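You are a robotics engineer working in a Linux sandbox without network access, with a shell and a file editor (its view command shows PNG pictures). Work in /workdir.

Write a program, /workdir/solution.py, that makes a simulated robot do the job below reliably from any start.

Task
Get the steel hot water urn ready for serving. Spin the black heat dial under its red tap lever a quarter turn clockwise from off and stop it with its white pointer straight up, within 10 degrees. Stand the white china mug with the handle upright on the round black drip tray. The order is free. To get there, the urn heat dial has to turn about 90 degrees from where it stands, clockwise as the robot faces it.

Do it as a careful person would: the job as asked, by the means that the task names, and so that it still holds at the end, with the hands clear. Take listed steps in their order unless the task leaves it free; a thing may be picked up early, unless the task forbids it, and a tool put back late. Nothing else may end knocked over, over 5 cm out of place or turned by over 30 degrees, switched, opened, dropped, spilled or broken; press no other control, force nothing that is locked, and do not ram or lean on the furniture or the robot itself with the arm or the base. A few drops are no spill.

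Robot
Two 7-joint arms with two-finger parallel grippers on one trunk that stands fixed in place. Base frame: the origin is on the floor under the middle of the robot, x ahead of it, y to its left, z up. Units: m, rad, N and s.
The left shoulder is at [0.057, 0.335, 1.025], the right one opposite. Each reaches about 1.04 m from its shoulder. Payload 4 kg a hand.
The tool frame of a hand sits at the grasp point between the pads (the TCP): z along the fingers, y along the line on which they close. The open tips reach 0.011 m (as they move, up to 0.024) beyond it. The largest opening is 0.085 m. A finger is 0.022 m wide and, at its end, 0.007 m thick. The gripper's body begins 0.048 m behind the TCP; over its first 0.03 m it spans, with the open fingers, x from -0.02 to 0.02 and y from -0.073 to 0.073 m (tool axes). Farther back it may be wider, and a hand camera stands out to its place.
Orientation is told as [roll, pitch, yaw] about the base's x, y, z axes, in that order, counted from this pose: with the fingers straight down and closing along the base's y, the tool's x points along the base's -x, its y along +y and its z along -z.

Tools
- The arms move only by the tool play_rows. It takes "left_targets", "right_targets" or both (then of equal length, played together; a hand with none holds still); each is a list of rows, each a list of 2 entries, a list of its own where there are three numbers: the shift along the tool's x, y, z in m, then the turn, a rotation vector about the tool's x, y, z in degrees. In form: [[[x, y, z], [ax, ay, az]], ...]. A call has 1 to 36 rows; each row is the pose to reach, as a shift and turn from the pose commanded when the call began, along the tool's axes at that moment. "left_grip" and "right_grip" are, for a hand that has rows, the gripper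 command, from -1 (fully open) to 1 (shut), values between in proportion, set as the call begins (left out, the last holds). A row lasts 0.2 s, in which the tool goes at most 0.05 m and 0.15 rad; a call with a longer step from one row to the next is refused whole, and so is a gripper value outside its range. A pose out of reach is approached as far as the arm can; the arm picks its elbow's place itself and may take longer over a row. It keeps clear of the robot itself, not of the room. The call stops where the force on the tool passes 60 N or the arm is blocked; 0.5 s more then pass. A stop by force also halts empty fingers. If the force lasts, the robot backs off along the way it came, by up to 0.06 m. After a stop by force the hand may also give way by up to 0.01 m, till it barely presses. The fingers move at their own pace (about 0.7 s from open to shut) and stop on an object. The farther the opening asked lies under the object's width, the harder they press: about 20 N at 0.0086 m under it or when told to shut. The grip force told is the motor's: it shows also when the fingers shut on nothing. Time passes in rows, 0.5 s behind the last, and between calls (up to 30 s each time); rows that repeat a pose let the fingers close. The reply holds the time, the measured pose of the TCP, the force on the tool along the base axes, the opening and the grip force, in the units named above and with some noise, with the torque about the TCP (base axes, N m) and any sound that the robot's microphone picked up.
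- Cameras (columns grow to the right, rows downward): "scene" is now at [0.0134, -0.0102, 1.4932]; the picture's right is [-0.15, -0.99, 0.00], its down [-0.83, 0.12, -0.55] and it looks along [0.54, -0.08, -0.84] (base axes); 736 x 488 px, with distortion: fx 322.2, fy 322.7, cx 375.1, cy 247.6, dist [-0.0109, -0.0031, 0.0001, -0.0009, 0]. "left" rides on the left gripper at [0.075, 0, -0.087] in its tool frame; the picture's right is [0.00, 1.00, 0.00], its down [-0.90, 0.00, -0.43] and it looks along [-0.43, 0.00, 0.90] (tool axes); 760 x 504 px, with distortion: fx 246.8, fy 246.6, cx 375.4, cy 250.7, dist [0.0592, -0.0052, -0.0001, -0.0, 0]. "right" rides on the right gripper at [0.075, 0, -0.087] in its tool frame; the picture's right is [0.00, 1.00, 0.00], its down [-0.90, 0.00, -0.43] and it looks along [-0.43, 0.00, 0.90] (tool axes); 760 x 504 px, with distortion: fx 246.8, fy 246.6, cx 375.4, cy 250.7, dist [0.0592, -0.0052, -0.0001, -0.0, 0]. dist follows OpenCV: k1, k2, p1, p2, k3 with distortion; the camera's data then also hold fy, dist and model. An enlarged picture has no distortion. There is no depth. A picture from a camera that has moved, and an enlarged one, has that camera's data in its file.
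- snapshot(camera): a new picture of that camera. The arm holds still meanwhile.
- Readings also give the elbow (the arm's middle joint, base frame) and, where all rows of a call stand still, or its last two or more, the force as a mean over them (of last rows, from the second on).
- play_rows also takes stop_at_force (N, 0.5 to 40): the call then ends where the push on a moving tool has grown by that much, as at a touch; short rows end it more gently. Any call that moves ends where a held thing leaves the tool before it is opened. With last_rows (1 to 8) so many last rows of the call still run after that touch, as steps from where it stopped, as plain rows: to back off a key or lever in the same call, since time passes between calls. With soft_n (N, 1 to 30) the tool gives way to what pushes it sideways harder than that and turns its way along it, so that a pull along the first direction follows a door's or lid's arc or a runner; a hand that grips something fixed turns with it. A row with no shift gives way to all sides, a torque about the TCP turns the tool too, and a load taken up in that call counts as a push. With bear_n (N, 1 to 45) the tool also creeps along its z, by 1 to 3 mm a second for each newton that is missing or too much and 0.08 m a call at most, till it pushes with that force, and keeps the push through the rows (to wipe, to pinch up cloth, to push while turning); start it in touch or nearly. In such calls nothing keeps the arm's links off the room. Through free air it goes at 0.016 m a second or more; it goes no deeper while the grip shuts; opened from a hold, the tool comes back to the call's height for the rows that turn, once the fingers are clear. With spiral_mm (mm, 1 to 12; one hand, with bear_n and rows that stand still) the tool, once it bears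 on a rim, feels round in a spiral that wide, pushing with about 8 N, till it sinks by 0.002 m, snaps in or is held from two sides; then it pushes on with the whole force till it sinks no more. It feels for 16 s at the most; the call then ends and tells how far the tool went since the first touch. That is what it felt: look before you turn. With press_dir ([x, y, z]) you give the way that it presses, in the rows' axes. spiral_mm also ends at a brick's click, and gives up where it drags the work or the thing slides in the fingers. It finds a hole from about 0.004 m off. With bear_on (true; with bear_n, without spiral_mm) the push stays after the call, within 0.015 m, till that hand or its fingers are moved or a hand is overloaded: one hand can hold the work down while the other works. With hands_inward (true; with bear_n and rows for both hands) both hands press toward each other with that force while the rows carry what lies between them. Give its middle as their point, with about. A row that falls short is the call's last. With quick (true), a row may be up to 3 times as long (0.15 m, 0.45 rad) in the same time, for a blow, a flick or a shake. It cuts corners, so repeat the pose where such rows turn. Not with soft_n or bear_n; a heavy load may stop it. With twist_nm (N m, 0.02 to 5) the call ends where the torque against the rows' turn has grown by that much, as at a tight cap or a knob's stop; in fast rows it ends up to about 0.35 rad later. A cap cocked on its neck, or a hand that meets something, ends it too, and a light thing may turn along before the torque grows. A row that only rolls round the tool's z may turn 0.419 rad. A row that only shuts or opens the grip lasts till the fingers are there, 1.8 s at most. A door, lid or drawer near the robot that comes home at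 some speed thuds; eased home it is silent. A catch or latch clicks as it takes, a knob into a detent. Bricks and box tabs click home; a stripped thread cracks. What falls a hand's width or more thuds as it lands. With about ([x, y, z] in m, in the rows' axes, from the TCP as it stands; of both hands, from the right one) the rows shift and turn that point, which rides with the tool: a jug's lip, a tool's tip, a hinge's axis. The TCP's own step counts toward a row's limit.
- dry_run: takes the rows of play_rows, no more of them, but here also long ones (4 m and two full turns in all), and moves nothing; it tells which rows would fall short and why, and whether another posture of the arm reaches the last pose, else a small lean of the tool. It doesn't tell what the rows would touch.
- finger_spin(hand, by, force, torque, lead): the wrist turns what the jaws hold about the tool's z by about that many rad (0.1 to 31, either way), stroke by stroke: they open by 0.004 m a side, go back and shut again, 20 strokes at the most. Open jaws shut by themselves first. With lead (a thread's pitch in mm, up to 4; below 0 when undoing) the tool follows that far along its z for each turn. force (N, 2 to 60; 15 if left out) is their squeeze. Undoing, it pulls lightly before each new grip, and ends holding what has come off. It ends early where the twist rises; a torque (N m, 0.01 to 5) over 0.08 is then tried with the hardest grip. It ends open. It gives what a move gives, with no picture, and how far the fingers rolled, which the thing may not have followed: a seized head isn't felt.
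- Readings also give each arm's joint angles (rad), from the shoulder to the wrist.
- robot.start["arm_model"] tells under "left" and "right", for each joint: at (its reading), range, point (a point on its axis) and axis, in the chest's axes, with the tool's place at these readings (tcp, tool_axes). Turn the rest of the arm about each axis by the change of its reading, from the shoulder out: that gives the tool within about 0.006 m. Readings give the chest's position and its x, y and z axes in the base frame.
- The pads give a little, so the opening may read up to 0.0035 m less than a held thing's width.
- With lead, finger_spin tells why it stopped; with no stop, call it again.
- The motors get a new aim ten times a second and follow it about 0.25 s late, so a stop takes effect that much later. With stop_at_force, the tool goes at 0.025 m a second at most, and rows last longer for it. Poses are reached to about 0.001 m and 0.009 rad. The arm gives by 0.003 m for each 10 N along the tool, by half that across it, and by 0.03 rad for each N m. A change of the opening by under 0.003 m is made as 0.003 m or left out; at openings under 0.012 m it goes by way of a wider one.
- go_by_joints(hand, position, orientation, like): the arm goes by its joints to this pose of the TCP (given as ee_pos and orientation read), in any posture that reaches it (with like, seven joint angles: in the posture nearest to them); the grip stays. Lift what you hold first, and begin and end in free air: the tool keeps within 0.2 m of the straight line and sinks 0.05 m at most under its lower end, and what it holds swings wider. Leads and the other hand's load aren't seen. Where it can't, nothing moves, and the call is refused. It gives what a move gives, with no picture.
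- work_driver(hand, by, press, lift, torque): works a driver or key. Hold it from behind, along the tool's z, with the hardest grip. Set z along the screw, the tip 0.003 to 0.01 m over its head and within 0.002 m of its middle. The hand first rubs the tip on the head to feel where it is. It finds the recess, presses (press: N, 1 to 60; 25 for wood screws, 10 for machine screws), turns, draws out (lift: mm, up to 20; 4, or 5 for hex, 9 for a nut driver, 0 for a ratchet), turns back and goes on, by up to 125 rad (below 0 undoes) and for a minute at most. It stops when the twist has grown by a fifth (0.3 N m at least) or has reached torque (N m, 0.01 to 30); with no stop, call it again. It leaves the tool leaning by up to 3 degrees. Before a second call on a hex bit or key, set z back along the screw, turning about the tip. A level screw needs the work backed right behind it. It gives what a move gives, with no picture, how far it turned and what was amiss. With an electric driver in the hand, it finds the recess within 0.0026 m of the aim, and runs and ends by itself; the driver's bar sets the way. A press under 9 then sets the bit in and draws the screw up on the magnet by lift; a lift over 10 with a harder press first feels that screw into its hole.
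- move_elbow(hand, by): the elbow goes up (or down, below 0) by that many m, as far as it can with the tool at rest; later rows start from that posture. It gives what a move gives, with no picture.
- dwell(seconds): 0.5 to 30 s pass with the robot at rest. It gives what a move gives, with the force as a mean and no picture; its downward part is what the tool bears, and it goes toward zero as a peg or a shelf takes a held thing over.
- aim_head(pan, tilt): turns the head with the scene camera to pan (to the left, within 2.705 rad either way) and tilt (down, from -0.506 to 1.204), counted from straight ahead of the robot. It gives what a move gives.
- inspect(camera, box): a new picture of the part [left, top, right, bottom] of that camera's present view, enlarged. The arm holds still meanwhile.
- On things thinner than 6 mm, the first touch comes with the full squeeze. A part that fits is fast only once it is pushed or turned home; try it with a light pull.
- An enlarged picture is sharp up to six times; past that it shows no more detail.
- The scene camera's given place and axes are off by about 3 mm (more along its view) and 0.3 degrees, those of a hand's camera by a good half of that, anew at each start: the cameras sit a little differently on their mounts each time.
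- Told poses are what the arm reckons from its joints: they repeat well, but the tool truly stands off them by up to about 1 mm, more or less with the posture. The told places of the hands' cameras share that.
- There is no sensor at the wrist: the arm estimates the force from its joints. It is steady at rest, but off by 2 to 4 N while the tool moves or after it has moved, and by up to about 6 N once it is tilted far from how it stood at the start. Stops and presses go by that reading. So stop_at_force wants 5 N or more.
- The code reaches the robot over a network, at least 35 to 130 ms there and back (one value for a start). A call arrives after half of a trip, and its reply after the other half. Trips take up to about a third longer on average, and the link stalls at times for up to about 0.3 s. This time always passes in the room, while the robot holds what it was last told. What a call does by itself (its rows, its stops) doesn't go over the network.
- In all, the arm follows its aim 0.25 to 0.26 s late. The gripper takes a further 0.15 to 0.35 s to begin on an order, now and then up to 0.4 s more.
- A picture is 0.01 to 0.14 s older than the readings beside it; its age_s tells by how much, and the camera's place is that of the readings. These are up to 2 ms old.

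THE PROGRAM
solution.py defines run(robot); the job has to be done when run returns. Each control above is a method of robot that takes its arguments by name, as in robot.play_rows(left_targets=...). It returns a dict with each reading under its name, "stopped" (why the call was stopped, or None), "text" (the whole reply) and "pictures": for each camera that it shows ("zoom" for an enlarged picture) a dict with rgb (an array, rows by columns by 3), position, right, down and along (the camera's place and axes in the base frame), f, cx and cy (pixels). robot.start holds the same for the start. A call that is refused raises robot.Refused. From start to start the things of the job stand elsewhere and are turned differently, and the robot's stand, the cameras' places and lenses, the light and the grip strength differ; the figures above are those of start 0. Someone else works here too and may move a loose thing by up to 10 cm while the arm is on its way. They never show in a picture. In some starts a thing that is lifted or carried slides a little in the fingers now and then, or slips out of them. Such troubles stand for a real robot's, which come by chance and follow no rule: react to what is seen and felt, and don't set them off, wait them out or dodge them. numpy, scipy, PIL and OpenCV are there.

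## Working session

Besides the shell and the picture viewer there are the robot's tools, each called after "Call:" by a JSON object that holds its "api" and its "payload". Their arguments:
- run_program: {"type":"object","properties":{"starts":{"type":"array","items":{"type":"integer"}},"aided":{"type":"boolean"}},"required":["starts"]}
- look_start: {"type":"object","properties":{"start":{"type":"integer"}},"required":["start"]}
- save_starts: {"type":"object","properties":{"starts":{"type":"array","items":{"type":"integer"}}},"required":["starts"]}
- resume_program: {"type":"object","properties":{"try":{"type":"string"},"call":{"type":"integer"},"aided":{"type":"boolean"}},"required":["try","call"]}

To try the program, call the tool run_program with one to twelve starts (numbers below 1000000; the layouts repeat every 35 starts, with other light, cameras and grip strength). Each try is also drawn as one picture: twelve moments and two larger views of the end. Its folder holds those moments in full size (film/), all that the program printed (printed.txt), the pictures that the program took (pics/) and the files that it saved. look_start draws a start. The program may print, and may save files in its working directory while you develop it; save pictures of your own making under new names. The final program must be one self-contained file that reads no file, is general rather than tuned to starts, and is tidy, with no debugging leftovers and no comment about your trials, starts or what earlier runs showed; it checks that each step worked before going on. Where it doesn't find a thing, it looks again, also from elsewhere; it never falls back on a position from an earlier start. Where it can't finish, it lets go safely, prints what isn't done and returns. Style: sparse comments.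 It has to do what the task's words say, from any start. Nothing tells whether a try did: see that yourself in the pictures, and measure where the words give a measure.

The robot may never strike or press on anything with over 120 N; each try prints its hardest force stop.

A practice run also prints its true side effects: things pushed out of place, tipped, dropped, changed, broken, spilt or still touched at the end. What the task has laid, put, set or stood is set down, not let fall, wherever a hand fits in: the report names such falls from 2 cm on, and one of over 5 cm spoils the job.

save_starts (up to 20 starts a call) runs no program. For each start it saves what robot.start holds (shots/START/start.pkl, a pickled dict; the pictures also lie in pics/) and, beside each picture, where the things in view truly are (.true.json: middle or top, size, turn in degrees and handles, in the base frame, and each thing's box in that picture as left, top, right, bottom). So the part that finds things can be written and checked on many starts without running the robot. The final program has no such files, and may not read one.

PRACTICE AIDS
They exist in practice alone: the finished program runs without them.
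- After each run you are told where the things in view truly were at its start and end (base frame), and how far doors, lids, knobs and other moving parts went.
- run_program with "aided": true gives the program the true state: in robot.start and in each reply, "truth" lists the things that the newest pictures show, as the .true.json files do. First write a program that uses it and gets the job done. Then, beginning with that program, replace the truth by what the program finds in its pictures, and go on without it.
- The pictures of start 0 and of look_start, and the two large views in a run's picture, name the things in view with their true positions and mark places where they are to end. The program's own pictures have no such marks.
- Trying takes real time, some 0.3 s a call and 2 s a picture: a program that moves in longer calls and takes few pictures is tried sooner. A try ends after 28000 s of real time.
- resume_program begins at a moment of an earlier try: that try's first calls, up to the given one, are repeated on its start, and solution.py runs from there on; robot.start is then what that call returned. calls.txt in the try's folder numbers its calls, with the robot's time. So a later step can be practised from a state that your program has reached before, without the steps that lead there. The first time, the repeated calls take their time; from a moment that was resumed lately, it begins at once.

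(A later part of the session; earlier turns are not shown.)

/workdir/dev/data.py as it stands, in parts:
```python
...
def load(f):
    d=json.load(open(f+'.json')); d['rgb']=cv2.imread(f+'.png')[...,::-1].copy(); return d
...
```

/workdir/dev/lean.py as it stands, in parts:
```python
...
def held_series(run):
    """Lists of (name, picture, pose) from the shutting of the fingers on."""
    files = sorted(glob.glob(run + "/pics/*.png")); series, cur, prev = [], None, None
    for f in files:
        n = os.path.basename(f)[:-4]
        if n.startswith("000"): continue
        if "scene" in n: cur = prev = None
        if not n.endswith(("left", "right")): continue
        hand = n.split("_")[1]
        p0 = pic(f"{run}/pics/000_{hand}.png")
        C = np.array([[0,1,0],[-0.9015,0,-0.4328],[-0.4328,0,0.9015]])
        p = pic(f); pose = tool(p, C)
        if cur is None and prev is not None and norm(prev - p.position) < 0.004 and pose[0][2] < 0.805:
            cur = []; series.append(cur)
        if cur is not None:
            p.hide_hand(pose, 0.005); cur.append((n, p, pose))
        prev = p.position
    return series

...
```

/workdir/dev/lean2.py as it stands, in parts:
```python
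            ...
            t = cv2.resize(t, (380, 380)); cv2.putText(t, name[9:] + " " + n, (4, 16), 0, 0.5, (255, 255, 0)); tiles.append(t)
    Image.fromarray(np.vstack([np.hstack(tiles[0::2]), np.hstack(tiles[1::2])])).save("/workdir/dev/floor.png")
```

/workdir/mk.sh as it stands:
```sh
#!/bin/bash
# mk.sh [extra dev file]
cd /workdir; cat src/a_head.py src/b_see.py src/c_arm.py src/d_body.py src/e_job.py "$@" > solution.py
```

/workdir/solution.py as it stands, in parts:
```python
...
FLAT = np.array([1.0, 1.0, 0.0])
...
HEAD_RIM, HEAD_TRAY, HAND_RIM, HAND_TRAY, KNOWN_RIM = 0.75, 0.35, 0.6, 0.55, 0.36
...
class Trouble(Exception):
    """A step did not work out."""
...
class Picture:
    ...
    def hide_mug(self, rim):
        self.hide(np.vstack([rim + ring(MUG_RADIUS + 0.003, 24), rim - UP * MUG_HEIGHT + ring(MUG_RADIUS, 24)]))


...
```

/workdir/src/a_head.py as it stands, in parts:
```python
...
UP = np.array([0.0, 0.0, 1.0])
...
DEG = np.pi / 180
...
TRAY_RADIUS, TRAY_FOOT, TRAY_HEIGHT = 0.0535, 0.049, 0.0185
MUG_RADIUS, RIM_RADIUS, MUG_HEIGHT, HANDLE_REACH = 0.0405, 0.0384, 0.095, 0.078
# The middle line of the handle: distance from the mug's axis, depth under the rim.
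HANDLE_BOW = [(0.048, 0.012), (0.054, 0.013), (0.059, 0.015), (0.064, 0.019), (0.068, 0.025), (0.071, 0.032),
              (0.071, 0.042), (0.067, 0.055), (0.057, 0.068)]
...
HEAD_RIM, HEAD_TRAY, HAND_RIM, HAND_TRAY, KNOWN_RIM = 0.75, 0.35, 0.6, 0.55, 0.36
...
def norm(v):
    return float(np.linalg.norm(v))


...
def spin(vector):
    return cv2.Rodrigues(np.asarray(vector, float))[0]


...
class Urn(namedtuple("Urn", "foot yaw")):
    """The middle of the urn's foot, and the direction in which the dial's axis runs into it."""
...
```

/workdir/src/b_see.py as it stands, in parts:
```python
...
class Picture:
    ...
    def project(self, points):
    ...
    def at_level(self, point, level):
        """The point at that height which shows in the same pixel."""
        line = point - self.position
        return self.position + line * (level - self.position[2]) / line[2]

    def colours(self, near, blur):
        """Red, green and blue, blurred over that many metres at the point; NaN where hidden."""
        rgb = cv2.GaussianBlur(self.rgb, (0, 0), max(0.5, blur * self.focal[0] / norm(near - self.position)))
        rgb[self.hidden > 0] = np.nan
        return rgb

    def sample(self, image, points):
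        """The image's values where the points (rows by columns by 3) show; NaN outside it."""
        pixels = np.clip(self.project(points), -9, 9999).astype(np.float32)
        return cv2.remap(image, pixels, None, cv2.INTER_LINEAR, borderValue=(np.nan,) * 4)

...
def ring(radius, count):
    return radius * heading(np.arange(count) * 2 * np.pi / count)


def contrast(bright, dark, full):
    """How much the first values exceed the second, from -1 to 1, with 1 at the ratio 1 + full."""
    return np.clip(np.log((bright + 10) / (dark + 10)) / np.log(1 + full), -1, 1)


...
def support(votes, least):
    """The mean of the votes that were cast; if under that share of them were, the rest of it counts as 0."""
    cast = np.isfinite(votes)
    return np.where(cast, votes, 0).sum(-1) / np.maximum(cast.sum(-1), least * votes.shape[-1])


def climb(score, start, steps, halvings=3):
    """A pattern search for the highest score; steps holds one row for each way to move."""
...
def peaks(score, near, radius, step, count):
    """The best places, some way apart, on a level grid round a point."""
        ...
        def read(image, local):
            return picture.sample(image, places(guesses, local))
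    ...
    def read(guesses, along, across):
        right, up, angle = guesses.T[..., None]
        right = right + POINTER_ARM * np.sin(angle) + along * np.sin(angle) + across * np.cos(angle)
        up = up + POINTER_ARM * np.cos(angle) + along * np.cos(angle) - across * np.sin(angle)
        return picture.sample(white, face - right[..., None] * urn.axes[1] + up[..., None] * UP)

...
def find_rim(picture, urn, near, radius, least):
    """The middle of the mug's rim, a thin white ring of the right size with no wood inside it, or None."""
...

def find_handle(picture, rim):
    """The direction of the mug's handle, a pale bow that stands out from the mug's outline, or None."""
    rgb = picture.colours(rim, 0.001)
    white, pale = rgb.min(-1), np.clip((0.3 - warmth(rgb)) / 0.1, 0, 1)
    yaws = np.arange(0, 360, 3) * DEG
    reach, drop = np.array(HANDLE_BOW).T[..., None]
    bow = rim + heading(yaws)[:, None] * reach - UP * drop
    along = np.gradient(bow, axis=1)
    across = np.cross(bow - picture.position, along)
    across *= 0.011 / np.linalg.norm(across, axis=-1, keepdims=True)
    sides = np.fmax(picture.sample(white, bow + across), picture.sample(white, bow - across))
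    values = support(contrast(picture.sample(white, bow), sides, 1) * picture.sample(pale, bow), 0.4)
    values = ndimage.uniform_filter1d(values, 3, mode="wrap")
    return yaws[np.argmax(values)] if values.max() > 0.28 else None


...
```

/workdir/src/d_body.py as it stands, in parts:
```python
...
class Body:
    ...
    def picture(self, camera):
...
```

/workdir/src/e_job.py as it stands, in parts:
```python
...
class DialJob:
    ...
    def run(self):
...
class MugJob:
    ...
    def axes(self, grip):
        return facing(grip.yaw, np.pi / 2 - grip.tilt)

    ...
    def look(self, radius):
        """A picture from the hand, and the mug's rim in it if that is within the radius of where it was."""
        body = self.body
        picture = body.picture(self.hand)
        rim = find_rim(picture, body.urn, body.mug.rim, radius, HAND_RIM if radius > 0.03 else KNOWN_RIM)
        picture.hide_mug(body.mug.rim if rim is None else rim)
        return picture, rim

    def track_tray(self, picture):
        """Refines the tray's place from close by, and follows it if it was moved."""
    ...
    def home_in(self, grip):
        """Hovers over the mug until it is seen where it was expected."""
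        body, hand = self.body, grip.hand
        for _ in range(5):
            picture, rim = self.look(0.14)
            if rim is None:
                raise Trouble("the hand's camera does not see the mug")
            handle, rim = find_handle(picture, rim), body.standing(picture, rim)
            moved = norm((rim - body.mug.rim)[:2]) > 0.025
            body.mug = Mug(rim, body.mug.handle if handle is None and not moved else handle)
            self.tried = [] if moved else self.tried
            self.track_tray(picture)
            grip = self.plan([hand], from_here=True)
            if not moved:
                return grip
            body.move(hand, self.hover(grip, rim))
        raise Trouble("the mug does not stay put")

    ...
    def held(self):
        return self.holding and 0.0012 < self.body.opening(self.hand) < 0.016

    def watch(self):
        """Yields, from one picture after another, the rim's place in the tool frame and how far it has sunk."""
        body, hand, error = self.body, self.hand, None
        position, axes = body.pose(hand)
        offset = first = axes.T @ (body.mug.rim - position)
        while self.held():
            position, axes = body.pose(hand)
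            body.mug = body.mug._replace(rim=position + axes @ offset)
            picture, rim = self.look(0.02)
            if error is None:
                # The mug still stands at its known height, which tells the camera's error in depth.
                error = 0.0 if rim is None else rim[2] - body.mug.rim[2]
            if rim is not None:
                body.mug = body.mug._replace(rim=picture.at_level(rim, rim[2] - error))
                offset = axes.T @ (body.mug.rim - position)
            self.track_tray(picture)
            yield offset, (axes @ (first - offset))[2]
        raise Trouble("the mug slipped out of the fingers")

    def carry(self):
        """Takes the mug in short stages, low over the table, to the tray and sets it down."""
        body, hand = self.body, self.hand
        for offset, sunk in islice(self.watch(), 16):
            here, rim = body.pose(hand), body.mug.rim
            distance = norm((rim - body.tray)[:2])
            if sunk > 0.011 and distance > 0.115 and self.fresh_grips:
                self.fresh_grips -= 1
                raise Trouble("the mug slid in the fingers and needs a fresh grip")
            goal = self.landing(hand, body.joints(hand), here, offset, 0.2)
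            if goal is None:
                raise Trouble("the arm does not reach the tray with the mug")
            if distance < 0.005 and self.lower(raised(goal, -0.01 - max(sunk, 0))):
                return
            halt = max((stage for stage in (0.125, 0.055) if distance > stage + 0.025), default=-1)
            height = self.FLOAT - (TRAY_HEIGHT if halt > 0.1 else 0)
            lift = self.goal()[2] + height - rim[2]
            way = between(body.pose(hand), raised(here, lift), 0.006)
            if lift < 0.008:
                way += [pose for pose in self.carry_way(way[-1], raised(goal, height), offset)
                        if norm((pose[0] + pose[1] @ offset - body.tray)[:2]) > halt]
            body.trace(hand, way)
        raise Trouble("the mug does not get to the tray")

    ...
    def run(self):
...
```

```bash
cd /workdir && cat > dev/lean4.py <<'EOF'
from lean import *
import warnings; warnings.simplefilter("ignore")
def collect(run):
    urn = Urn(np.array([9., 9, 0.71]), 0.0); out = []
    for s, ser in enumerate(held_series(run)):
        n, p, pose = ser[0]
        z = 0.805 if pose[0][2] < 0.783 else 0.8235
        rim = find_rim(p, urn, np.r_[pose[0][:2], z], 0.06, 0.2)
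        if rim is None: continue
        off = pose[1].T @ (p.at_level(rim, z) - pose[0]); err = None
        for k, (n, p, pose) in enumerate(ser):
            near = pose[0] + pose[1] @ off
            rim = find_rim(p, urn, near, 0.02, KNOWN_RIM)
            if err is None: err = 0 if rim is None else rim[2] - near[2]
            rim = near if rim is None else p.at_level(rim, rim[2] - err)
            off = pose[1].T @ (rim - pose[0])
            p.rgb = p.rgb.astype(np.uint8)
            out.append((run.split("start")[1] + "ab"[min(s, 1)], k, p, rim, pose[1][:, 1]))
    return out
def curve(picture, rim, hinge, R, D, gap, full, mode, least, blur):
    picture.rgb = picture.rgb.astype(np.float32)
    light = picture.colours(rim - UP * D, blur).mean(-1)
    picture.rgb = picture.rgb.astype(np.uint8)
    leans = np.arange(-36, 37) * DEG
    turns = np.array([spin(hinge * lean).T for lean in leans])
    crease = rim + (ring(R, 90) - UP * D) @ turns
    line, normal = picture.position - crease, turns[:, 2:]
    through = crease + line * (D / (line * normal).sum(-1))[..., None]
    crease[np.linalg.norm(through - rim, axis=-1) > RIM_RADIUS - 0.005] = np.nan
    values = []
    for aside in np.arange(-0.004, 0.0041, 0.001):
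        inner, mid, outer = (picture.sample(light, crease + hinge * aside + ring(k, 90) @ turns) for k in (-gap, 0, gap))
        v = {"min": lambda: contrast(np.minimum(inner, outer), mid, full),
             "mean": lambda: (contrast(inner, mid, full) + contrast(outer, mid, full)) / 2,
             "geo": lambda: contrast(np.sqrt(inner * outer), mid, full)}[mode]()
        values.append(support(v, least))
    values = np.max(values, 0); k = np.argmax(values)
    return leans[k] / DEG, values[k], values[np.abs(leans - leans[k]) > 7 * DEG].max()
def trial(a):
    r = np.array([curve(p, rim, h, *a) for _, _, p, rim, h in DATA])
    first = np.array([k == 0 for _, k, *_ in DATA]); bad = np.abs(r[:, 0]) > 18
    return f"{a} first {np.median(r[first,0]):.1f}+-{np.percentile(np.abs(r[first,0]-np.median(r[first,0])),90):.1f} bad {bad.sum()}/{len(r)} badmax {r[bad,1].max(initial=0):.2f} v5 {np.percentile(r[:,1],[2,10,50]).round(2)} second {np.percentile(r[:,2],[50,100]).round(2)}"
if __name__ == "__main__":
    from multiprocessing import Pool
    if not os.path.exists("/tmp/held.pkl"):
        runs = sorted(r for a in ('013_*', '01[5-8]_*', '020_*') for r in glob.glob("/workdir/runs/" + a))
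        pickle.dump(sum(Pool(4).map(collect, runs), []), open("/tmp/held.pkl", "wb"))
    DATA = pickle.load(open("/tmp/held.pkl", "rb"))
    for line in Pool(4).imap(trial, eval(sys.argv[1])): print(line, flush=True)
EOF
cd dev && time python3 lean4.py '[(R,D,g,0.15,m,0.25,0.0008) for R,D in ((0.0322,0.088),(0.034,0.088),(0.0355,0.088),(0.034,0.084)) for g in (0.003,0.005) for m in ("min","geo")]'
```

```text
(0.0322, 0.088, 0.003, 0.15, 'min', 0.25, 0.0008) first -2.0+-2.0 bad 73/405 badmax 0.36 v5 [0.   0.01 0.5 ] second [0.   0.15]
(0.0322, 0.088, 0.003, 0.15, 'geo', 0.25, 0.0008) first -2.0+-2.1 bad 52/405 badmax 0.58 v5 [0.17 0.32 0.73] second [0.33 0.74]
(0.0322, 0.088, 0.005, 0.15, 'min', 0.25, 0.0008) first -2.0+-2.0 bad 49/405 badmax 0.58 v5 [0.   0.08 0.59] second [0.02 0.37]
(0.0322, 0.088, 0.005, 0.15, 'geo', 0.25, 0.0008) first -1.5+-8.5 bad 43/405 badmax 0.66 v5 [0.3  0.42 0.77] second [0.48 0.91]
(0.034, 0.088, 0.003, 0.15, 'min', 0.25, 0.0008) first -2.0+-2.0 bad 53/405 badmax 0.40 v5 [0.   0.03 0.48] second [0.   0.17]
(0.034, 0.088, 0.003, 0.15, 'geo', 0.25, 0.0008) first -2.0+-3.0 bad 37/405 badmax 0.47 v5 [0.22 0.32 0.73] second [0.31 0.71]
(0.034, 0.088, 0.005, 0.15, 'min', 0.25, 0.0008) first -2.0+-2.0 bad 46/405 badmax 0.43 v5 [0.   0.1  0.59] second [0.01 0.41]
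(0.034, 0.088, 0.005, 0.15, 'geo', 0.25, 0.0008) first -2.0+-8.0 bad 32/405 badmax 0.66 v5 [0.29 0.42 0.76] second [0.45 0.94]
(0.0355, 0.088, 0.003, 0.15, 'min', 0.25, 0.0008) first -2.0+-2.0 bad 66/405 badmax 0.20 v5 [0.   0.   0.38] second [0.   0.13]
(0.0355, 0.088, 0.003, 0.15, 'geo', 0.25, 0.0008) first -2.0+-2.1 bad 46/405 badmax 0.51 v5 [0.21 0.33 0.68] second [0.29 0.74]
(0.0355, 0.088, 0.005, 0.15, 'min', 0.25, 0.0008) first -2.0+-3.0 bad 49/405 badmax 0.53 v5 [0.   0.07 0.56] second [0.   0.39]
(0.0355, 0.088, 0.005, 0.15, 'geo', 0.25, 0.0008) first -2.0+-5.0 bad 33/405 badmax 0.58 v5 [0.28 0.42 0.75] second [0.42 0.94]
(0.034, 0.084, 0.003, 0.15, 'min', 0.25, 0.0008) first -1.0+-2.0 bad 65/405 badmax 0.25 v5 [0.   0.01 0.41] second [0.   0.13]
(0.034, 0.084, 0.003, 0.15, 'geo', 0.25, 0.0008) first -1.0+-2.0 bad 40/405 badmax 0.51 v5 [0.21 0.33 0.7 ] second [0.29 0.76]
(0.034, 0.084, 0.005, 0.15, 'min', 0.25, 0.0008) first -1.0+-3.0 bad 45/405 badmax 0.29 v5 [0.   0.08 0.56] second [0.   0.43]
(0.034, 0.084, 0.005, 0.15, 'geo', 0.25, 0.0008) first -1.0+-5.1 bad 34/405 badmax 0.61 v5 [0.29 0.42 0.76] second [0.43 0.98]
real	2m18.401s
user	4m2.758s
sys	0m7.350s
```

```bash
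cd /workdir/dev && cat > lean5.py <<'EOF'
from lean4 import *
import cv2
DATA = pickle.load(open("/tmp/held.pkl", "rb"))
want = [("60a",5),("70a",3),("72a",4),("2017a",3),("359a",4),("700001a",5),("700001a",4),("16a",5),("23a",3),("8416a",5),("211a",4),("70036a",4)]
tiles=[]
for name,k in want:
    _,_,p,rim,h = [d for d in DATA if d[0]==name and d[1]==k][0]
    c = p.project(rim); t = cv2.getRectSubPix(p.rgb, (240,200), (int(c[0]), int(c[1])-15)).astype(np.float32)
    t = np.clip(255*(t/np.percentile(t,99))**0.7,0,255).astype(np.uint8)
    for q in p.project(rim-UP*0.088+ring(0.033,16)):
        cv2.circle(t,(int(q[0]-int(c[0])+120),int(q[1]-int(c[1])+115)),0,(255,0,0))
    t = cv2.resize(t,(312,260)); cv2.putText(t,f"{name} {k}",(4,16),0,0.5,(255,255,0)); tiles.append(t)
Image.fromarray(np.vstack([np.hstack(tiles[i:i+4]) for i in (0,4,8)])).save("floor.png")
EOF
python3 lean5.py
```

```text
(no output)
```

View /workdir/dev/floor.png

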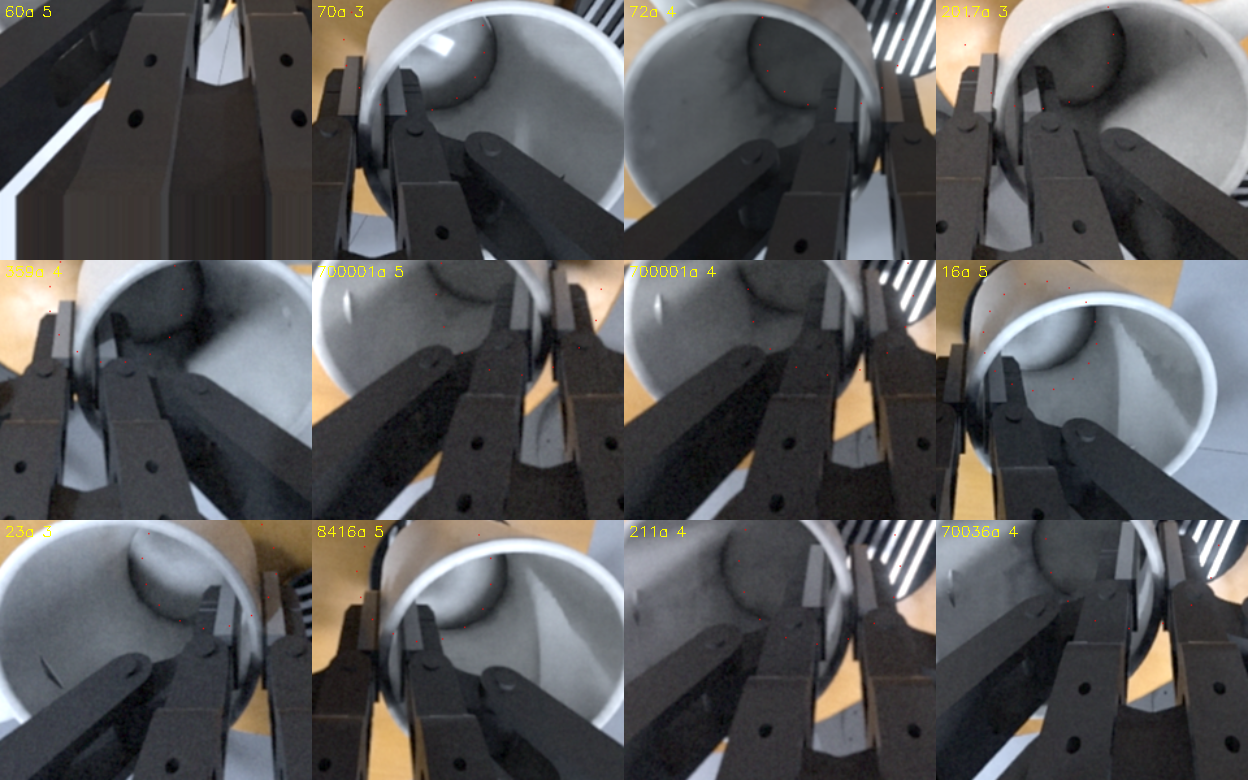

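```bash
cd /workdir/dev && cat > lean6.py <<'EOF'
from lean import *
urn = Urn(np.array([9., 9, 0.71]), 0.0)
for name in ("015_start60","020_start211"):
    ser = held_series("/workdir/runs/"+name)[0]
    n,p,pose = ser[0]
    rim0 = p.at_level(find_rim(p, urn, np.r_[pose[0][:2], 0.805], 0.06, 0.2), 0.805)
    off = pose[1].T @ (rim0 - pose[0])
    print(name, "det", round(np.linalg.det(pose[1]),5), "orth", np.abs(pose[1].T@pose[1]-np.eye(3)).max().round(5))
    for n,p,pose in ser:
        near = pose[0] + pose[1] @ off
        rim = find_rim(p, urn, near, 0.02, KNOWN_RIM)
        print(" ", n, pose[0].round(3), "near px", p.project(near).round(), None if rim is None else ((1000*pose[1].T@(rim-pose[0])).round(1), p.project(rim).round()))
EOF
python3 lean6.py; grep -n "^def \|^class " lean.py lean4.py
```

```text
015_start60 det 1.00012 orth 0.00018
  078_left [0.65  0.113 0.792] near px [279. 327.] (array([  5.6, -37.7, -11.5]), array([279., 327.]))
  080_left [0.65  0.113 0.808] near px [279. 327.] (array([  5.2, -38. , -10.7]), array([279., 326.]))
  083_left [0.63  0.041 0.81 ] near px [279. 327.] (array([  5.1, -38.1, -10.3]), array([280., 326.]))
  085_left [0.63  0.041 0.829] near px [279. 327.] (array([  5. , -38.1, -10.4]), array([279., 326.]))
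  087_left [ 0.614 -0.031  0.829] near px [279. 327.] (array([  4.6, -39. ,  -9.4]), array([278., 325.]))
  089_left [ 0.602 -0.088  0.829] near px [279. 327.] (array([  4.8, -38.3, -10.2]), array([279., 326.]))
020_start211 det 1.00003 orth 0.0001
  092_left [ 0.503 -0.285  0.796] near px [284. 321.] (array([  5.7, -36.4,  -8.9]), array([285., 322.]))
  095_left [ 0.502 -0.285  0.812] near px [284. 321.] (array([  5.6, -36.3,  -8.5]), array([285., 322.]))
  097_left [ 0.413 -0.356  0.814] near px [284. 321.] (array([  5.1, -37.3,  -7.5]), array([284., 321.]))
  099_left [ 0.413 -0.356  0.832] near px [284. 321.] (array([  5. , -37.3,  -7.4]), array([284., 321.]))
  101_left [ 0.357 -0.404  0.832] near px [284. 321.] (array([  5., -37.,  -8.]), array([284., 322.]))
  104_left [ 0.315 -0.44   0.832] near px [284. 321.] (array([  4.8, -37.2,  -7.5]), array([284., 321.]))
lean.py:7:def pic(f):
lean.py:10:def tool(p, C):
lean.py:13:def held_series(run):
lean.py:32:def find_held_rim(picture, near, hinge):
lean.py:49:def do(run):
lean4.py:3:def collect(run):
lean4.py:20:def curve(picture, rim, hinge, R, D, gap, full, mode, least, blur):
lean4.py:39:def trial(a):
```

```bash
cd /workdir/dev && cat > lean6.py <<'EOF'
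from lean4 import *
DATA = pickle.load(open("/tmp/held.pkl", "rb"))
for d in DATA:
    if d[0] in ("60a","211a"): print(d[0], d[1], d[3].round(4), d[2].project(d[3]).round())
urn = Urn(np.array([9., 9, 0.71]), 0.0)
for name in ("015_start60","020_start211"):
    ser = held_series("/workdir/runs/"+name)[0]
    n,p,pose = ser[0]
    rim0 = p.at_level(find_rim(p, urn, np.r_[pose[0][:2], 0.805], 0.06, 0.2), 0.805)
    off = pose[1].T @ (rim0 - pose[0]); err = None
    for n,p,pose in ser:
        near = pose[0] + pose[1] @ off
        raw = find_rim(p, urn, near, 0.02, KNOWN_RIM)
        if err is None: err = raw[2] - near[2]
        rim = near if raw is None else p.at_level(raw, raw[2] - err)
        off = pose[1].T @ (rim - pose[0])
        print(" ", n, "err", round(err,4), "near", near.round(4), "raw", None if raw is None else raw.round(4), (1000*off).round(1))
EOF
python3 lean6.py
```

```text
60a 0 [0.6705 0.1379 0.8235] [279. 327.]
60a 1 [0.6707 0.1376 0.8393] [280. 327.]
60a 2 [0.6532 0.0558 0.8585] [280. 350.]
60a 3 [0.6559 0.0458 0.8995] [277. 395.]
60a 4 [ 0.64   -0.029   0.8992] [277. 395.]
60a 5 [ 0.6289 -0.1014  0.9169] [324. 468.]
211a 0 [ 0.5303 -0.2723  0.8235] [285. 322.]
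211a 1 [ 0.5236 -0.2759  0.8618] [283. 352.]
211a 2 [ 0.4247 -0.3603  0.8813] [331. 370.]
211a 3 [ 0.4245 -0.3603  0.8998] [331. 370.]
211a 4 [ 0.3681 -0.4096  0.8995] [331. 370.]
211a 5 [ 0.3256 -0.4466  0.8988] [331. 370.]
  078_left err -0.0006 near [0.6638 0.1483 0.805 ] raw [0.6636 0.1486 0.8044] [  6.  -37.5 -11.9]
  080_left err -0.0006 near [0.664  0.1478 0.821 ] raw [0.6638 0.1484 0.8198] [  5.7 -37.7 -11.3]
  083_left err -0.0006 near [0.6475 0.0745 0.8223] raw [0.6475 0.0752 0.8211] [  5.5 -38.  -10.7]
  085_left err -0.0006 near [0.6479 0.0747 0.8411] raw [0.6476 0.075  0.8408] [  5.5 -37.9 -10.9]
  087_left err -0.0006 near [6.352e-01 4.000e-04 8.410e-01] raw [0.635  0.0009 0.8401] [  5.2 -38.  -10.6]
  089_left err -0.0006 near [ 0.6252 -0.0575  0.8407] raw [ 0.6255 -0.0564  0.8391] [  4.8 -38.9  -9.6]
  092_left err 0.0013 near [ 0.5327 -0.2637  0.805 ] raw [ 0.5321 -0.2643  0.8063] [  4.9 -36.8  -7.9]
  095_left err 0.0013 near [ 0.5316 -0.2635  0.8213] raw [ 0.5321 -0.2637  0.821 ] [  4.4 -37.6  -6.4]
  097_left err 0.0013 near [ 0.4461 -0.3379  0.8216] raw [ 0.4459 -0.3383  0.8227] [  4.1 -37.7  -6.4]
  099_left err 0.0013 near [ 0.4459 -0.3377  0.84  ] raw [ 0.4457 -0.3383  0.8413] [  4.2 -37.7  -6.4]
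  101_left err 0.0013 near [ 0.3915 -0.3889  0.8398] raw [ 0.3909 -0.3892  0.8414] [  4.1 -37.5  -6.9]
  104_left err 0.0013 near [ 0.3503 -0.4278  0.8395] raw [ 0.3493 -0.4284  0.8416] [  4.3 -36.8  -7.7]
```

```bash
cd /workdir/dev && python3 - <<'EOF'
s = open("lean4.py").read()
s = s.replace("z = 0.805 if pose[0][2] < 0.783 else 0.8235", "z = 0.8235 if s and any(k in run for k in ('start67', 'start700001', '013_start16')) else 0.805")
open("lean4.py","w").write(s)
s = open("lean.py").read()
s = s.replace("pose[0][2] < 0.805:", "pose[0][2] < 0.82:")
open("lean.py","w").write(s)
EOF
rm /tmp/held.pkl; time python3 lean4.py '[(R,D,g,0.15,m,0.25,0.0008) for R,D in ((0.0322,0.088),(0.034,0.088),(0.033,0.084),(0.032,0.081)) for g,m in ((0.003,"min"),(0.005,"min"),(0.003,"geo"))]'
```

```text
(0.0322, 0.088, 0.003, 0.15, 'min', 0.25, 0.0008) first 0.0+-1.0 bad 2/416 badmax 0.00 v5 [0.53 0.74 0.96] second [0.   0.08]
(0.0322, 0.088, 0.005, 0.15, 'min', 0.25, 0.0008) first -1.0+-1.0 bad 1/416 badmax 0.00 v5 [0.56 0.89 1.  ] second [0.   0.44]
(0.0322, 0.088, 0.003, 0.15, 'geo', 0.25, 0.0008) first 0.0+-1.0 bad 1/416 badmax 0.20 v5 [0.77 0.94 1.  ] second [0.2  0.71]
(0.034, 0.088, 0.003, 0.15, 'min', 0.25, 0.0008) first 0.0+-1.0 bad 2/416 badmax 0.00 v5 [0.47 0.7  0.95] second [0.   0.07]
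(0.034, 0.088, 0.005, 0.15, 'min', 0.25, 0.0008) first 0.0+-2.0 bad 0/416 badmax 0.00 v5 [0.56 0.88 1.  ] second [0.   0.21]
(0.034, 0.088, 0.003, 0.15, 'geo', 0.25, 0.0008) first 0.0+-1.0 bad 1/416 badmax 0.19 v5 [0.77 0.93 1.  ] second [0.21 0.76]
(0.033, 0.084, 0.003, 0.15, 'min', 0.25, 0.0008) first 0.0+-1.0 bad 2/416 badmax 0.00 v5 [0.29 0.66 0.96] second [0.   0.08]
(0.033, 0.084, 0.005, 0.15, 'min', 0.25, 0.0008) first 0.0+-1.8 bad 2/416 badmax 0.00 v5 [0.55 0.87 1.  ] second [0.   0.37]
(0.033, 0.084, 0.003, 0.15, 'geo', 0.25, 0.0008) first 0.0+-1.0 bad 1/416 badmax 0.22 v5 [0.76 0.93 1.  ] second [0.21 0.75]
(0.032, 0.081, 0.003, 0.15, 'min', 0.25, 0.0008) first 1.0+-1.0 bad 2/416 badmax 0.00 v5 [0.23 0.69 0.96] second [0.   0.08]
(0.032, 0.081, 0.005, 0.15, 'min', 0.25, 0.0008) first 0.0+-1.0 bad 1/416 badmax 0.00 v5 [0.56 0.85 1.  ] second [0.   0.21]
(0.032, 0.081, 0.003, 0.15, 'geo', 0.25, 0.0008) first 1.0+-1.0 bad 1/416 badmax 0.20 v5 [0.77 0.94 1.  ] second [0.21 0.81]
real	1m49.841s
user	3m16.323s
sys	0m7.147s
```

```bash
cd /workdir/dev && cat > lean7.py <<'EOF'
from lean4 import *
from collections import defaultdict
DATA = pickle.load(open("/tmp/held.pkl", "rb"))
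err = {"141a":(-5,-11),"65a":(8.6,-1),"66a":(.4,-7.9),"69a":(1.7,-8),"70a":(8.4,-.1),"156a":(13.7,-3.3),"186a":(6.3,-2.5)}
mag = {"354a":8.5,"363a":8.2,"364a":8.4,"367a":11.2,"371a":8.9,"8416a":12.9,"31337a":15.1,"808080b":14.5}
seq = defaultdict(list)
for name,k,p,rim,h in DATA:
    seq[name].append((*curve(p,rim,h,0.033,0.088,0.004,0.15,"min",0.25,0.0008), h))
quiet=[]
for name,s in seq.items():
    l=np.array([x[0] for x in s]); v=min(x[1] for x in s)
    if np.abs(l).max()>=4 or v<0.4 or name in err or name in mag:
        foot = 95*(spin(s[-1][3]*l[-1]*DEG)@-UP)[:2]
        print(name, l.round().astype(int).tolist(), "min v %.2f"%v, "foot shift", foot.round(0), "true", err.get(name, mag.get(name)))
    else: quiet.append(np.abs(l).max())
print(len(quiet), "others under 4 deg")
EOF
python3 lean7.py
```

```text
16a [0, 0, 7, 7, 7, 7] min v 0.97 foot shift [ 9. -7.] true None
141a [-1, -1, 5, 5, 7, 7] min v 0.64 foot shift [  4. -11.] true (-5, -11)
65a [0, -1, 2, 3, 3, 3] min v 1.00 foot shift [ 4. -3.] true (8.6, -1)
66a [-1, -1, -1, -1, -1, -1] min v 0.98 foot shift [-1.  1.] true (0.4, -7.9)
67a [2, 4, 4, 4, 5, 7, 8] min v 0.90 foot shift [11. -7.] true None
69a [0, 0, -1, -1, 0, -1] min v 0.95 foot shift [-1.  1.] true (1.7, -8)
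70a [0, 1, 2, 2, 2, 2] min v 1.00 foot shift [ 3. -2.] true (8.4, -0.1)
156a [0, 0, 4, 4, 5, 4] min v 0.98 foot shift [ 5. -4.] true (13.7, -3.3)
186a [0, 0, 1, 0, 1, 4] min v 1.00 foot shift [ 5. -4.] true (6.3, -2.5)
354a [-1, 0, -1, 0, 0, 1] min v 0.97 foot shift [ 1. -1.] true 8.5
363a [0, -1, 0, -1, 1, 1] min v 0.93 foot shift [ 1. -1.] true 8.2
364a [0, 1, 2, 2, 1, 1] min v 0.93 foot shift [ 1. -1.] true 8.4
367a [-1, 2, 2, 3, 4, 4] min v 0.98 foot shift [ 6. -3.] true 11.2
371a [0, 0, 2, 2, 2, 2] min v 0.94 foot shift [ 3. -2.] true 8.9
8416a [0, 0, 3, 3, 4, 5] min v 1.00 foot shift [ 6. -5.] true 12.9
999999a [-1, 1, 21] min v 0.00 foot shift [ 32. -12.] true None
31337a [0, 0, -1, 0, 0, 5] min v 0.89 foot shift [ 7. -5.] true 15.1
35001a [0, 0, 6, 6] min v 0.73 foot shift [ 5. -9.] true None
700001a [-1, -1, 5, 6, 10, 14] min v 0.49 foot shift [  8. -22.] true None
808080a [0, 0, 4, 19] min v 0.00 foot shift [ 29. -10.] true None
808080b [0, 4, 5, 5] min v 1.00 foot shift [ 7. -4.] true 14.5
52 others under 4 deg
```

```bash
cd /workdir/dev && cat > lean5.py <<'EOF'
from lean4 import *
import cv2
DATA = pickle.load(open("/tmp/held.pkl", "rb"))
want = [("999999a",0),("999999a",2),("808080a",2),("808080a",3),("700001a",5)]
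tiles=[]
for name,k in want:
    _,_,p,rim,h = [d for d in DATA if d[0]==name and d[1]==k][0]
    c = p.project(rim); t = cv2.getRectSubPix(p.rgb, (280,260), (int(c[0]), int(c[1])-15)).astype(np.float32)
    t = np.clip(255*(t/np.percentile(t,99))**0.7,0,255).astype(np.uint8)
    for pts,col in ((rim-UP*0.088+ring(0.033,24),(255,0,0)),(rim+ring(RIM_RADIUS,36),(0,200,0))):
        for q in p.project(pts): cv2.circle(t,(int(q[0]-int(c[0])+140),int(q[1]-int(c[1])+145)),1,col,-1)
    t = cv2.resize(t,(322,299)); cv2.putText(t,f"{name} {k}",(4,16),0,0.5,(255,255,0)); tiles.append(t)
Image.fromarray(np.hstack(tiles)).save("floor.png")
EOF
python3 lean5.py
```

```text
(no output)
```

View /workdir/dev/floor.png

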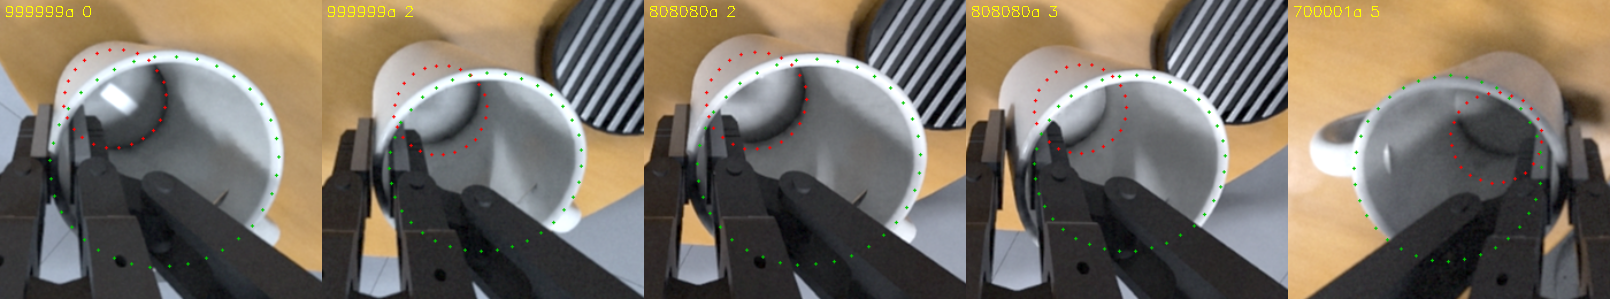

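```bash
cd /workdir && cp -r src src_v1 && python3 - <<'EOF'
def sub(path, old, new):
    s = open(path).read()
    assert s.count(old) == 1, (path, old, s.count(old))
    open(path, "w").write(s.replace(old, new))

sub("src/a_head.py",
"""MUG_RADIUS, RIM_RADIUS, MUG_HEIGHT, HANDLE_REACH = 0.0405, 0.0384, 0.095, 0.078
""",
"""MUG_RADIUS, RIM_RADIUS, MUG_HEIGHT, HANDLE_REACH = 0.0405, 0.0384, 0.095, 0.078
FLOOR_RADIUS, FLOOR_DEPTH = 0.033, 0.088
""")
sub("src/b_see.py",
'''def find_handle(picture, rim):
''',
'''def find_floor(picture, rim):
    """The middle of the mug's floor, from the dark crease round it as seen through the rim, or None."""
    near = rim - UP * FLOOR_DEPTH
    light = picture.colours(near, 0.0008).mean(-1)

    def score(middles):
        inner, crease, outer = (middles[:, None] + ring(FLOOR_RADIUS + k, 72) for k in (-0.004, 0, 0.004))
        beside = np.minimum(picture.sample(light, inner), picture.sample(light, outer))
        shows = np.linalg.norm(picture.at_level(crease, rim[2]) - rim, axis=-1) < RIM_RADIUS - 0.005
        return support(np.where(shows, contrast(beside, picture.sample(light, crease), 0.15), np.nan), 0.2)

    floor, value = climb(score, next(peaks(score, near, 0.04, 0.0015, 1)), [(0.001, 0, 0), (0, 0.001, 0)], 1)
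    return floor if value > 0.45 else None


def find_handle(picture, rim):
''')
sub("src/b_see.py",
"""        return self.position + line * (level - self.position[2]) / line[2]
""",
"""        return self.position + line * (level - self.position[2]) / line[..., 2:]
""")
EOF
./mk.sh && cd dev && cat > lean8.py <<'EOF'
from lean4 import *
from collections import defaultdict
DATA = pickle.load(open("/tmp/held.pkl", "rb"))
vals=[]; _climb=S.climb
def spy(*a,**k):
    r=_climb(*a,**k); vals.append(r[1]); return r
S.climb=spy
seq = defaultdict(list)
for name,k,p,rim,h in DATA:
    p.rgb=p.rgb.astype(np.float32); f=S.find_floor(p,rim)
    hidden=p.hidden.copy(); p.rgb=None
    seq[name].append(None if f is None else (1000*(f-rim)@np.cross(h,UP), 1000*(f-rim)@h))
print("scores", np.percentile(vals,[0,0.5,1,2,10,50]).round(2))
firsts=np.array([s[0] for s in seq.values() if s[0]]); print("standing: mean",firsts.mean(0).round(1),"sd",firsts.std(0).round(1),"max",np.abs(firsts).max(0).round(1))
n=0
for name,s in seq.items():
    if any(x is None or np.hypot(*x)>8 for x in s): print(name," ".join("None" if x is None else f"({x[0]:.0f},{x[1]:.0f})" for x in s))
    else: n+=1
print(n,"others under 8 mm")
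EOF
python3 lean8.py
```

```text
scores [0.42 0.49 0.52 0.6  0.89 1.  ]
standing: mean [0.5 0.6] sd [1.5 1.5] max [4.2 3. ]
16a (-1,-2) (-1,-2) (-13,-5) (-13,-5) (-14,-4) (-12,-4)
141a (1,1) (1,3) (-9,3) (-10,4) (-11,3) (-13,3)
67a (-3,-1) (-7,-1) (-7,-1) (-8,-2) (-9,-2) (-15,-1) (-13,-2)
156a (-1,-1) (-1,-1) (-9,-2) (-7,-3) (-8,-2) (-9,-2)
367a (2,2) (-3,3) (-2,2) (-6,4) (-7,3) (-8,3)
8416a (0,-2) (-1,-2) (-7,-4) (-5,-3) (-8,-4) (-9,-3)
999999a (0,-0) (-3,-2) (-10,-7)
31337a (-1,2) (-2,3) (1,2) (1,3) (2,2) (-9,4)
35001a (-0,3) (1,3) (-10,3) (-10,4)
700001a (2,3) (2,2) (-9,4) (-9,3) (-17,3) (-20,7)
700001b (-1,1) None (1,1)
808080a (0,-0) (0,-1) (-7,-2) (-7,-13)
808080b (-1,-1) (-9,-2) (-9,-2) (-11,-3)
60 others under 8 mm
```

```bash
cd /workdir && python3 - <<'EOF'
def sub(path, old, new):
    s = open(path).read()
    assert s.count(old) == 1, (path, old, s.count(old))
    open(path, "w").write(s.replace(old, new))
p = "src/e_job.py"
sub(p,
"""        rim = find_rim(picture, body.urn, body.mug.rim, radius, HAND_RIM if radius > 0.03 else KNOWN_RIM)
        picture.hide_mug(body.mug.rim if rim is None else rim)
        return picture, rim
""",
"""        return picture, find_rim(picture, body.urn, body.mug.rim, radius, HAND_RIM if radius > 0.03 else KNOWN_RIM)
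""")
sub(p,
"""                raise Trouble("the hand's camera does not see the mug")
""",
"""                raise Trouble("the hand's camera does not see the mug")
            picture.hide_mug(rim)
""")
sub(p,
'''        """Yields, from one picture after another, the rim's place in the tool frame and how far it has sunk."""
        body, hand, error = self.body, self.hand, None
''',
'''        """Yields from picture after picture where the rim would be over the foot (tool frame), and how far it sank."""
        body, hand, error, swing = self.body, self.hand, None, np.zeros(3)
''')
sub(p,
"""                offset = axes.T @ (body.mug.rim - position)
            self.track_tray(picture)
            yield offset, (axes @ (first - offset))[2]
""",
"""                offset = axes.T @ (body.mug.rim - position)
            floor = find_floor(picture, body.mug.rim)
            if floor is not None:
                swing = axes.T @ ((floor - body.mug.rim) * FLAT) * MUG_HEIGHT / FLOOR_DEPTH
            picture.hide_mug(body.mug.rim)
            picture.hide_mug(body.mug.rim + axes @ swing)
            self.track_tray(picture)
            yield offset + swing, (axes @ (first - offset))[2]
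""")
sub(p,
"""            here, rim = body.pose(hand), body.mug.rim
""",
"""            here = body.pose(hand)
            rim = here[0] + here[1] @ offset
""")
EOF
./mk.sh && awk 'length>120{print FILENAME": "FNR": "length}' solution.py; python3 -B -c "import solution"; diff <(cat src_v1/*.py) solution.py | grep -c '^[<>]'; md5sum solution.py
```

```text
37
4e381634e4dbb93ad8714ee7b93be702  solution.py
```

Call:
{"api": "run_program", "payload": {"starts": [700001,67,31337,808080,156,141]}}

```text
start 700001: the program ran to its end; ended at 182 s after 93 calls; force stops 0; side effects: none; picture: runs/021_start700001/film.png
truly, at the start (base frame, m): urn heat dial middle [0.431, -0.559, 0.768], turned to 0.0 degrees (shut 0.0, open 180.0); mug middle [0.549, -0.255, 0.757], turned 40.0 degrees; urn drip grid top [0.35, -0.438, 0.728], turned 115.0 degrees; urn tap lever middle [0.4, -0.545, 0.908], turned to 0.0 degrees (shut 0.0, open 60.0); drip tray middle [0.35, -0.43, 0.719], turned 180.0 degrees; urn lid middle [0.562, -0.62, 1.071], turned -115.0 degrees; hot water urn middle [0.536, -0.608, 0.877], turned -115.0 degrees
truly, at the end (base frame, m): urn heat dial middle [0.431, -0.559, 0.768], turned to 89.8 degrees (shut 0.0, open 180.0); mug middle [0.365, -0.423, 0.775], turned 16.0 degrees; urn drip grid top [0.35, -0.438, 0.728], turned 115.0 degrees; urn tap lever middle [0.4, -0.545, 0.908], turned to 0.0 degrees (shut 0.0, open 60.0); drip tray middle [0.35, -0.43, 0.719], turned 180.0 degrees
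truly, parts that move: urn heat dial turns from 0 (shut) to 180 (open) degrees: 0 at the start, 0 to 89.9 on the way, 89.8 at the end; urn tap lever turns from 0 (shut) to 60 (open) degrees: 0 at the start, 0 to 0 on the way, 0 at the end; thermometer needle turns from -120 (shut) to 120 (open) degrees: -80 at the start, -80 to -61.4 on the way, -61.4 at the end
Done: the heat dial's pointer stands straight up
Done: the mug stands on the drip tray

start 67: the program ran to its end; ended at 150 s after 83 calls; force stops 0; side effects: none; picture: runs/021_start67/film.png
truly, at the start (base frame, m): urn heat dial middle [0.806, -0.055, 0.768], turned to 0.0 degrees (shut 0.0, open 180.0); mug middle [0.791, 0.296, 0.757], turned 139.0 degrees; urn drip grid top [0.663, -0.027, 0.728], turned 160.0 degrees; urn tap lever middle [0.775, -0.066, 0.908], turned to 0.0 degrees (shut 0.0, open 60.0); drip tray middle [0.658, -0.021, 0.719], turned -135.0 degrees
truly, at the end (base frame, m): urn heat dial middle [0.806, -0.055, 0.768], turned to 90.2 degrees (shut 0.0, open 180.0); mug middle [0.655, -0.007, 0.775], turned 113.0 degrees; urn drip grid top [0.663, -0.027, 0.728], turned 160.0 degrees
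truly, parts that move: urn heat dial turns from 0 (shut) to 180 (open) degrees: 0 at the start, 0 to 90.2 on the way, 90.2 at the end; urn tap lever turns from 0 (shut) to 60 (open) degrees: 0 at the start, 0 to 0 on the way, 0 at the end
Done: the heat dial's pointer stands straight up
Done: the mug stands on the drip tray

start 31337: the program ran to its end; ended at 161 s after 84 calls; force stops 0; side effects: none; picture: runs/021_start31337/film.png
truly, at the start (base frame, m): urn heat dial middle [0.735, -0.055, 0.768], turned to 0.0 degrees (shut 0.0, open 180.0); mug middle [0.705, 0.302, 0.757], turned 133.0 degrees; urn drip grid top [0.593, -0.027, 0.728], turned 160.0 degrees; urn tap lever middle [0.704, -0.066, 0.908], turned to 0.0 degrees (shut 0.0, open 60.0); drip tray middle [0.587, -0.021, 0.719], turned -135.0 degrees; urn lid middle [0.871, -0.005, 1.071], turned -70.0 degrees; hot water urn middle [0.844, -0.015, 0.877], turned -70.0 degrees
truly, at the end (base frame, m): urn heat dial middle [0.735, -0.055, 0.768], turned to 91.5 degrees (shut 0.0, open 180.0); mug middle [0.586, -0.007, 0.775], turned 103.0 degrees; urn drip grid top [0.593, -0.027, 0.728], turned 160.0 degrees
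truly, parts that move: urn heat dial turns from 0 (shut) to 180 (open) degrees: 0 at the start, 0 to 91.6 on the way, 91.5 at the end; urn tap lever turns from 0 (shut) to 60 (open) degrees: 0 at the start, 0 to 0 on the way, 0 at the end
Done: the heat dial's pointer stands straight up
Done: the mug stands on the drip tray

start 808080: the program ran to its end; ended at 146 s after 83 calls; force stops 0; side effects: none; picture: runs/021_start808080/film.png
truly, at the start (base frame, m): urn heat dial middle [0.771, -0.02, 0.768], turned to 0.0 degrees (shut 0.0, open 180.0); mug middle [0.664, 0.295, 0.757], turned -137.0 degrees; urn drip grid top [0.628, 0.009, 0.728], turned 160.0 degrees; urn tap lever middle [0.739, -0.031, 0.908], turned to 0.0 degrees (shut 0.0, open 60.0); thermometer needle middle [0.772, -0.011, 0.986], turned to -80.0 degrees (shut -120.0, open 120.0); drip tray middle [0.622, 0.014, 0.719], turned -135.0 degrees; urn lid middle [0.907, 0.03, 1.071], turned -70.0 degrees
truly, at the end (base frame, m): urn heat dial middle [0.771, -0.02, 0.768], turned to 89.9 degrees (shut 0.0, open 180.0); mug middle [0.605, 0.011, 0.775], turned -166.0 degrees; urn drip grid top [0.628, 0.009, 0.728], turned 160.0 degrees
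truly, parts that move: urn heat dial turns from 0 (shut) to 180 (open) degrees: 0 at the start, 0 to 89.9 on the way, 89.9 at the end; urn tap lever turns from 0 (shut) to 60 (open) degrees: 0 at the start, 0 to 0 on the way, 0 at the end; thermometer needle turns from -120 (shut) to 120 (open) degrees: -80 at the start, -80 to -71.5 on the way, -71.5 at the end
Done: the heat dial's pointer stands straight up
Done: the mug stands on the drip tray

start 156: the program ran to its end; ended at 152 s after 85 calls; force stops 0; side effects: none; picture: runs/021_start156/film.png
truly, at the start (base frame, m): urn heat dial middle [0.771, -0.161, 0.768], turned to 0.0 degrees (shut 0.0, open 180.0); mug middle [0.636, 0.141, 0.757], turned -169.0 degrees; urn drip grid top [0.628, -0.133, 0.728], turned 160.0 degrees; urn tap lever middle [0.739, -0.172, 0.908], turned to 0.0 degrees (shut 0.0, open 60.0); drip tray middle [0.622, -0.127, 0.719], turned -135.0 degrees; urn lid middle [0.907, -0.112, 1.071], turned -70.0 degrees
truly, at the end (base frame, m): urn heat dial middle [0.771, -0.161, 0.768], turned to 90.0 degrees (shut 0.0, open 180.0); mug middle [0.612, -0.124, 0.775], turned 176.0 degrees
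truly, parts that move: urn heat dial turns from 0 (shut) to 180 (open) degrees: 0 at the start, 0 to 90 on the way, 90 at the end; urn tap lever turns from 0 (shut) to 60 (open) degrees: 0 at the start, 0 to 0 on the way, 0 at the end
Done: the heat dial's pointer stands straight up
Done: the mug stands on the drip tray

start 141: the program ran to its end; ended at 174 s after 94 calls; force stops 0; side effects: none; picture: runs/021_start141/film.png
truly, at the start (base frame, m): urn heat dial middle [0.431, -0.559, 0.768], turned to 0.0 degrees (shut 0.0, open 180.0); mug middle [0.549, -0.254, 0.757], turned 40.0 degrees; urn drip grid top [0.35, -0.438, 0.728], turned 115.0 degrees; urn tap lever middle [0.401, -0.545, 0.908], turned to 0.0 degrees (shut 0.0, open 60.0); urn lid middle [0.562, -0.62, 1.071], turned -115.0 degrees; drip tray middle [0.35, -0.43, 0.719], turned -180.0 degrees; hot water urn middle [0.536, -0.608, 0.877], turned -115.0 degrees
truly, at the end (base frame, m): urn heat dial middle [0.431, -0.559, 0.768], turned to 90.2 degrees (shut 0.0, open 180.0); mug middle [0.362, -0.431, 0.775], turned -4.0 degrees; urn drip grid top [0.35, -0.438, 0.728], turned 115.0 degrees; urn tap lever middle [0.401, -0.545, 0.908], turned to 0.0 degrees (shut 0.0, open 60.0); drip tray middle [0.35, -0.43, 0.719], turned 180.0 degrees
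truly, parts that move: urn heat dial turns from 0 (shut) to 180 (open) degrees: 0 at the start, 0 to 90.2 on the way, 90.2 at the end; urn tap lever turns from 0 (shut) to 60 (open) degrees: 0 at the start, 0 to 0 on the way, 0 at the end; thermometer needle turns from -120 (shut) to 120 (open) degrees: -80 at the start, -80 to -62.1 on the way, -62.1 at the end
Done: the heat dial's pointer stands straight up
Done: the mug stands on the drip tray
```

```bash
cd /workdir/dev && cat > lean9.py <<'EOF'
from lean4 import *
from multiprocessing import Pool
def do(run):
    seq = {}
    for name,k,p,rim,h in collect(run):
        p.rgb=p.rgb.astype(np.float32); f=S.find_floor(p,rim)
        seq.setdefault(name,[]).append(None if f is None else round(1000*norm((f-rim)[:2])))
    return seq
runs = sorted(r for a in sys.argv[1:] for r in glob.glob("/workdir/runs/" + a))
for s in Pool(4).map(do, runs): print(s)
EOF
python3 lean9.py '021_*'; python3 - <<'EOF'
import numpy as np
rows={700001:(0.365,-0.423,16,(0.35,-0.43)),67:(0.655,-0.007,113,(0.658,-0.021)),31337:(0.586,-0.007,103,(0.587,-0.021)),808080:(0.605,0.011,-166,(0.622,0.014)),156:(0.612,-0.124,176,(0.622,-0.127)),141:(0.362,-0.431,-4,(0.35,-0.43))}
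print({s: round(1000*float(np.linalg.norm(np.array([x,y]) - 0.019*np.array([np.cos(np.radians(a)),np.sin(np.radians(a))]) - t)),1) for s,(x,y,a,t) in rows.items()})
EOF
```

```text
{'141a': [2, 3, 10, 10, 10, 11]}
{'156a': [1, 2, 9, 9, 8, 15, 16]}
{'31337a': [2, 3, 4, 4, 3, 3]}
{'67a': [1, 2, 1, 3, 3, 2]}
{'700001a': [2, 2, 4, 3, 6, 8]}
{'808080a': [0, 2, 1, 1, 1, 1]}
{700001: 3.7, 67: 5.6, 31337: 5.6, 808080: 2.1, 156: 9.1, 141: 7.0}
```

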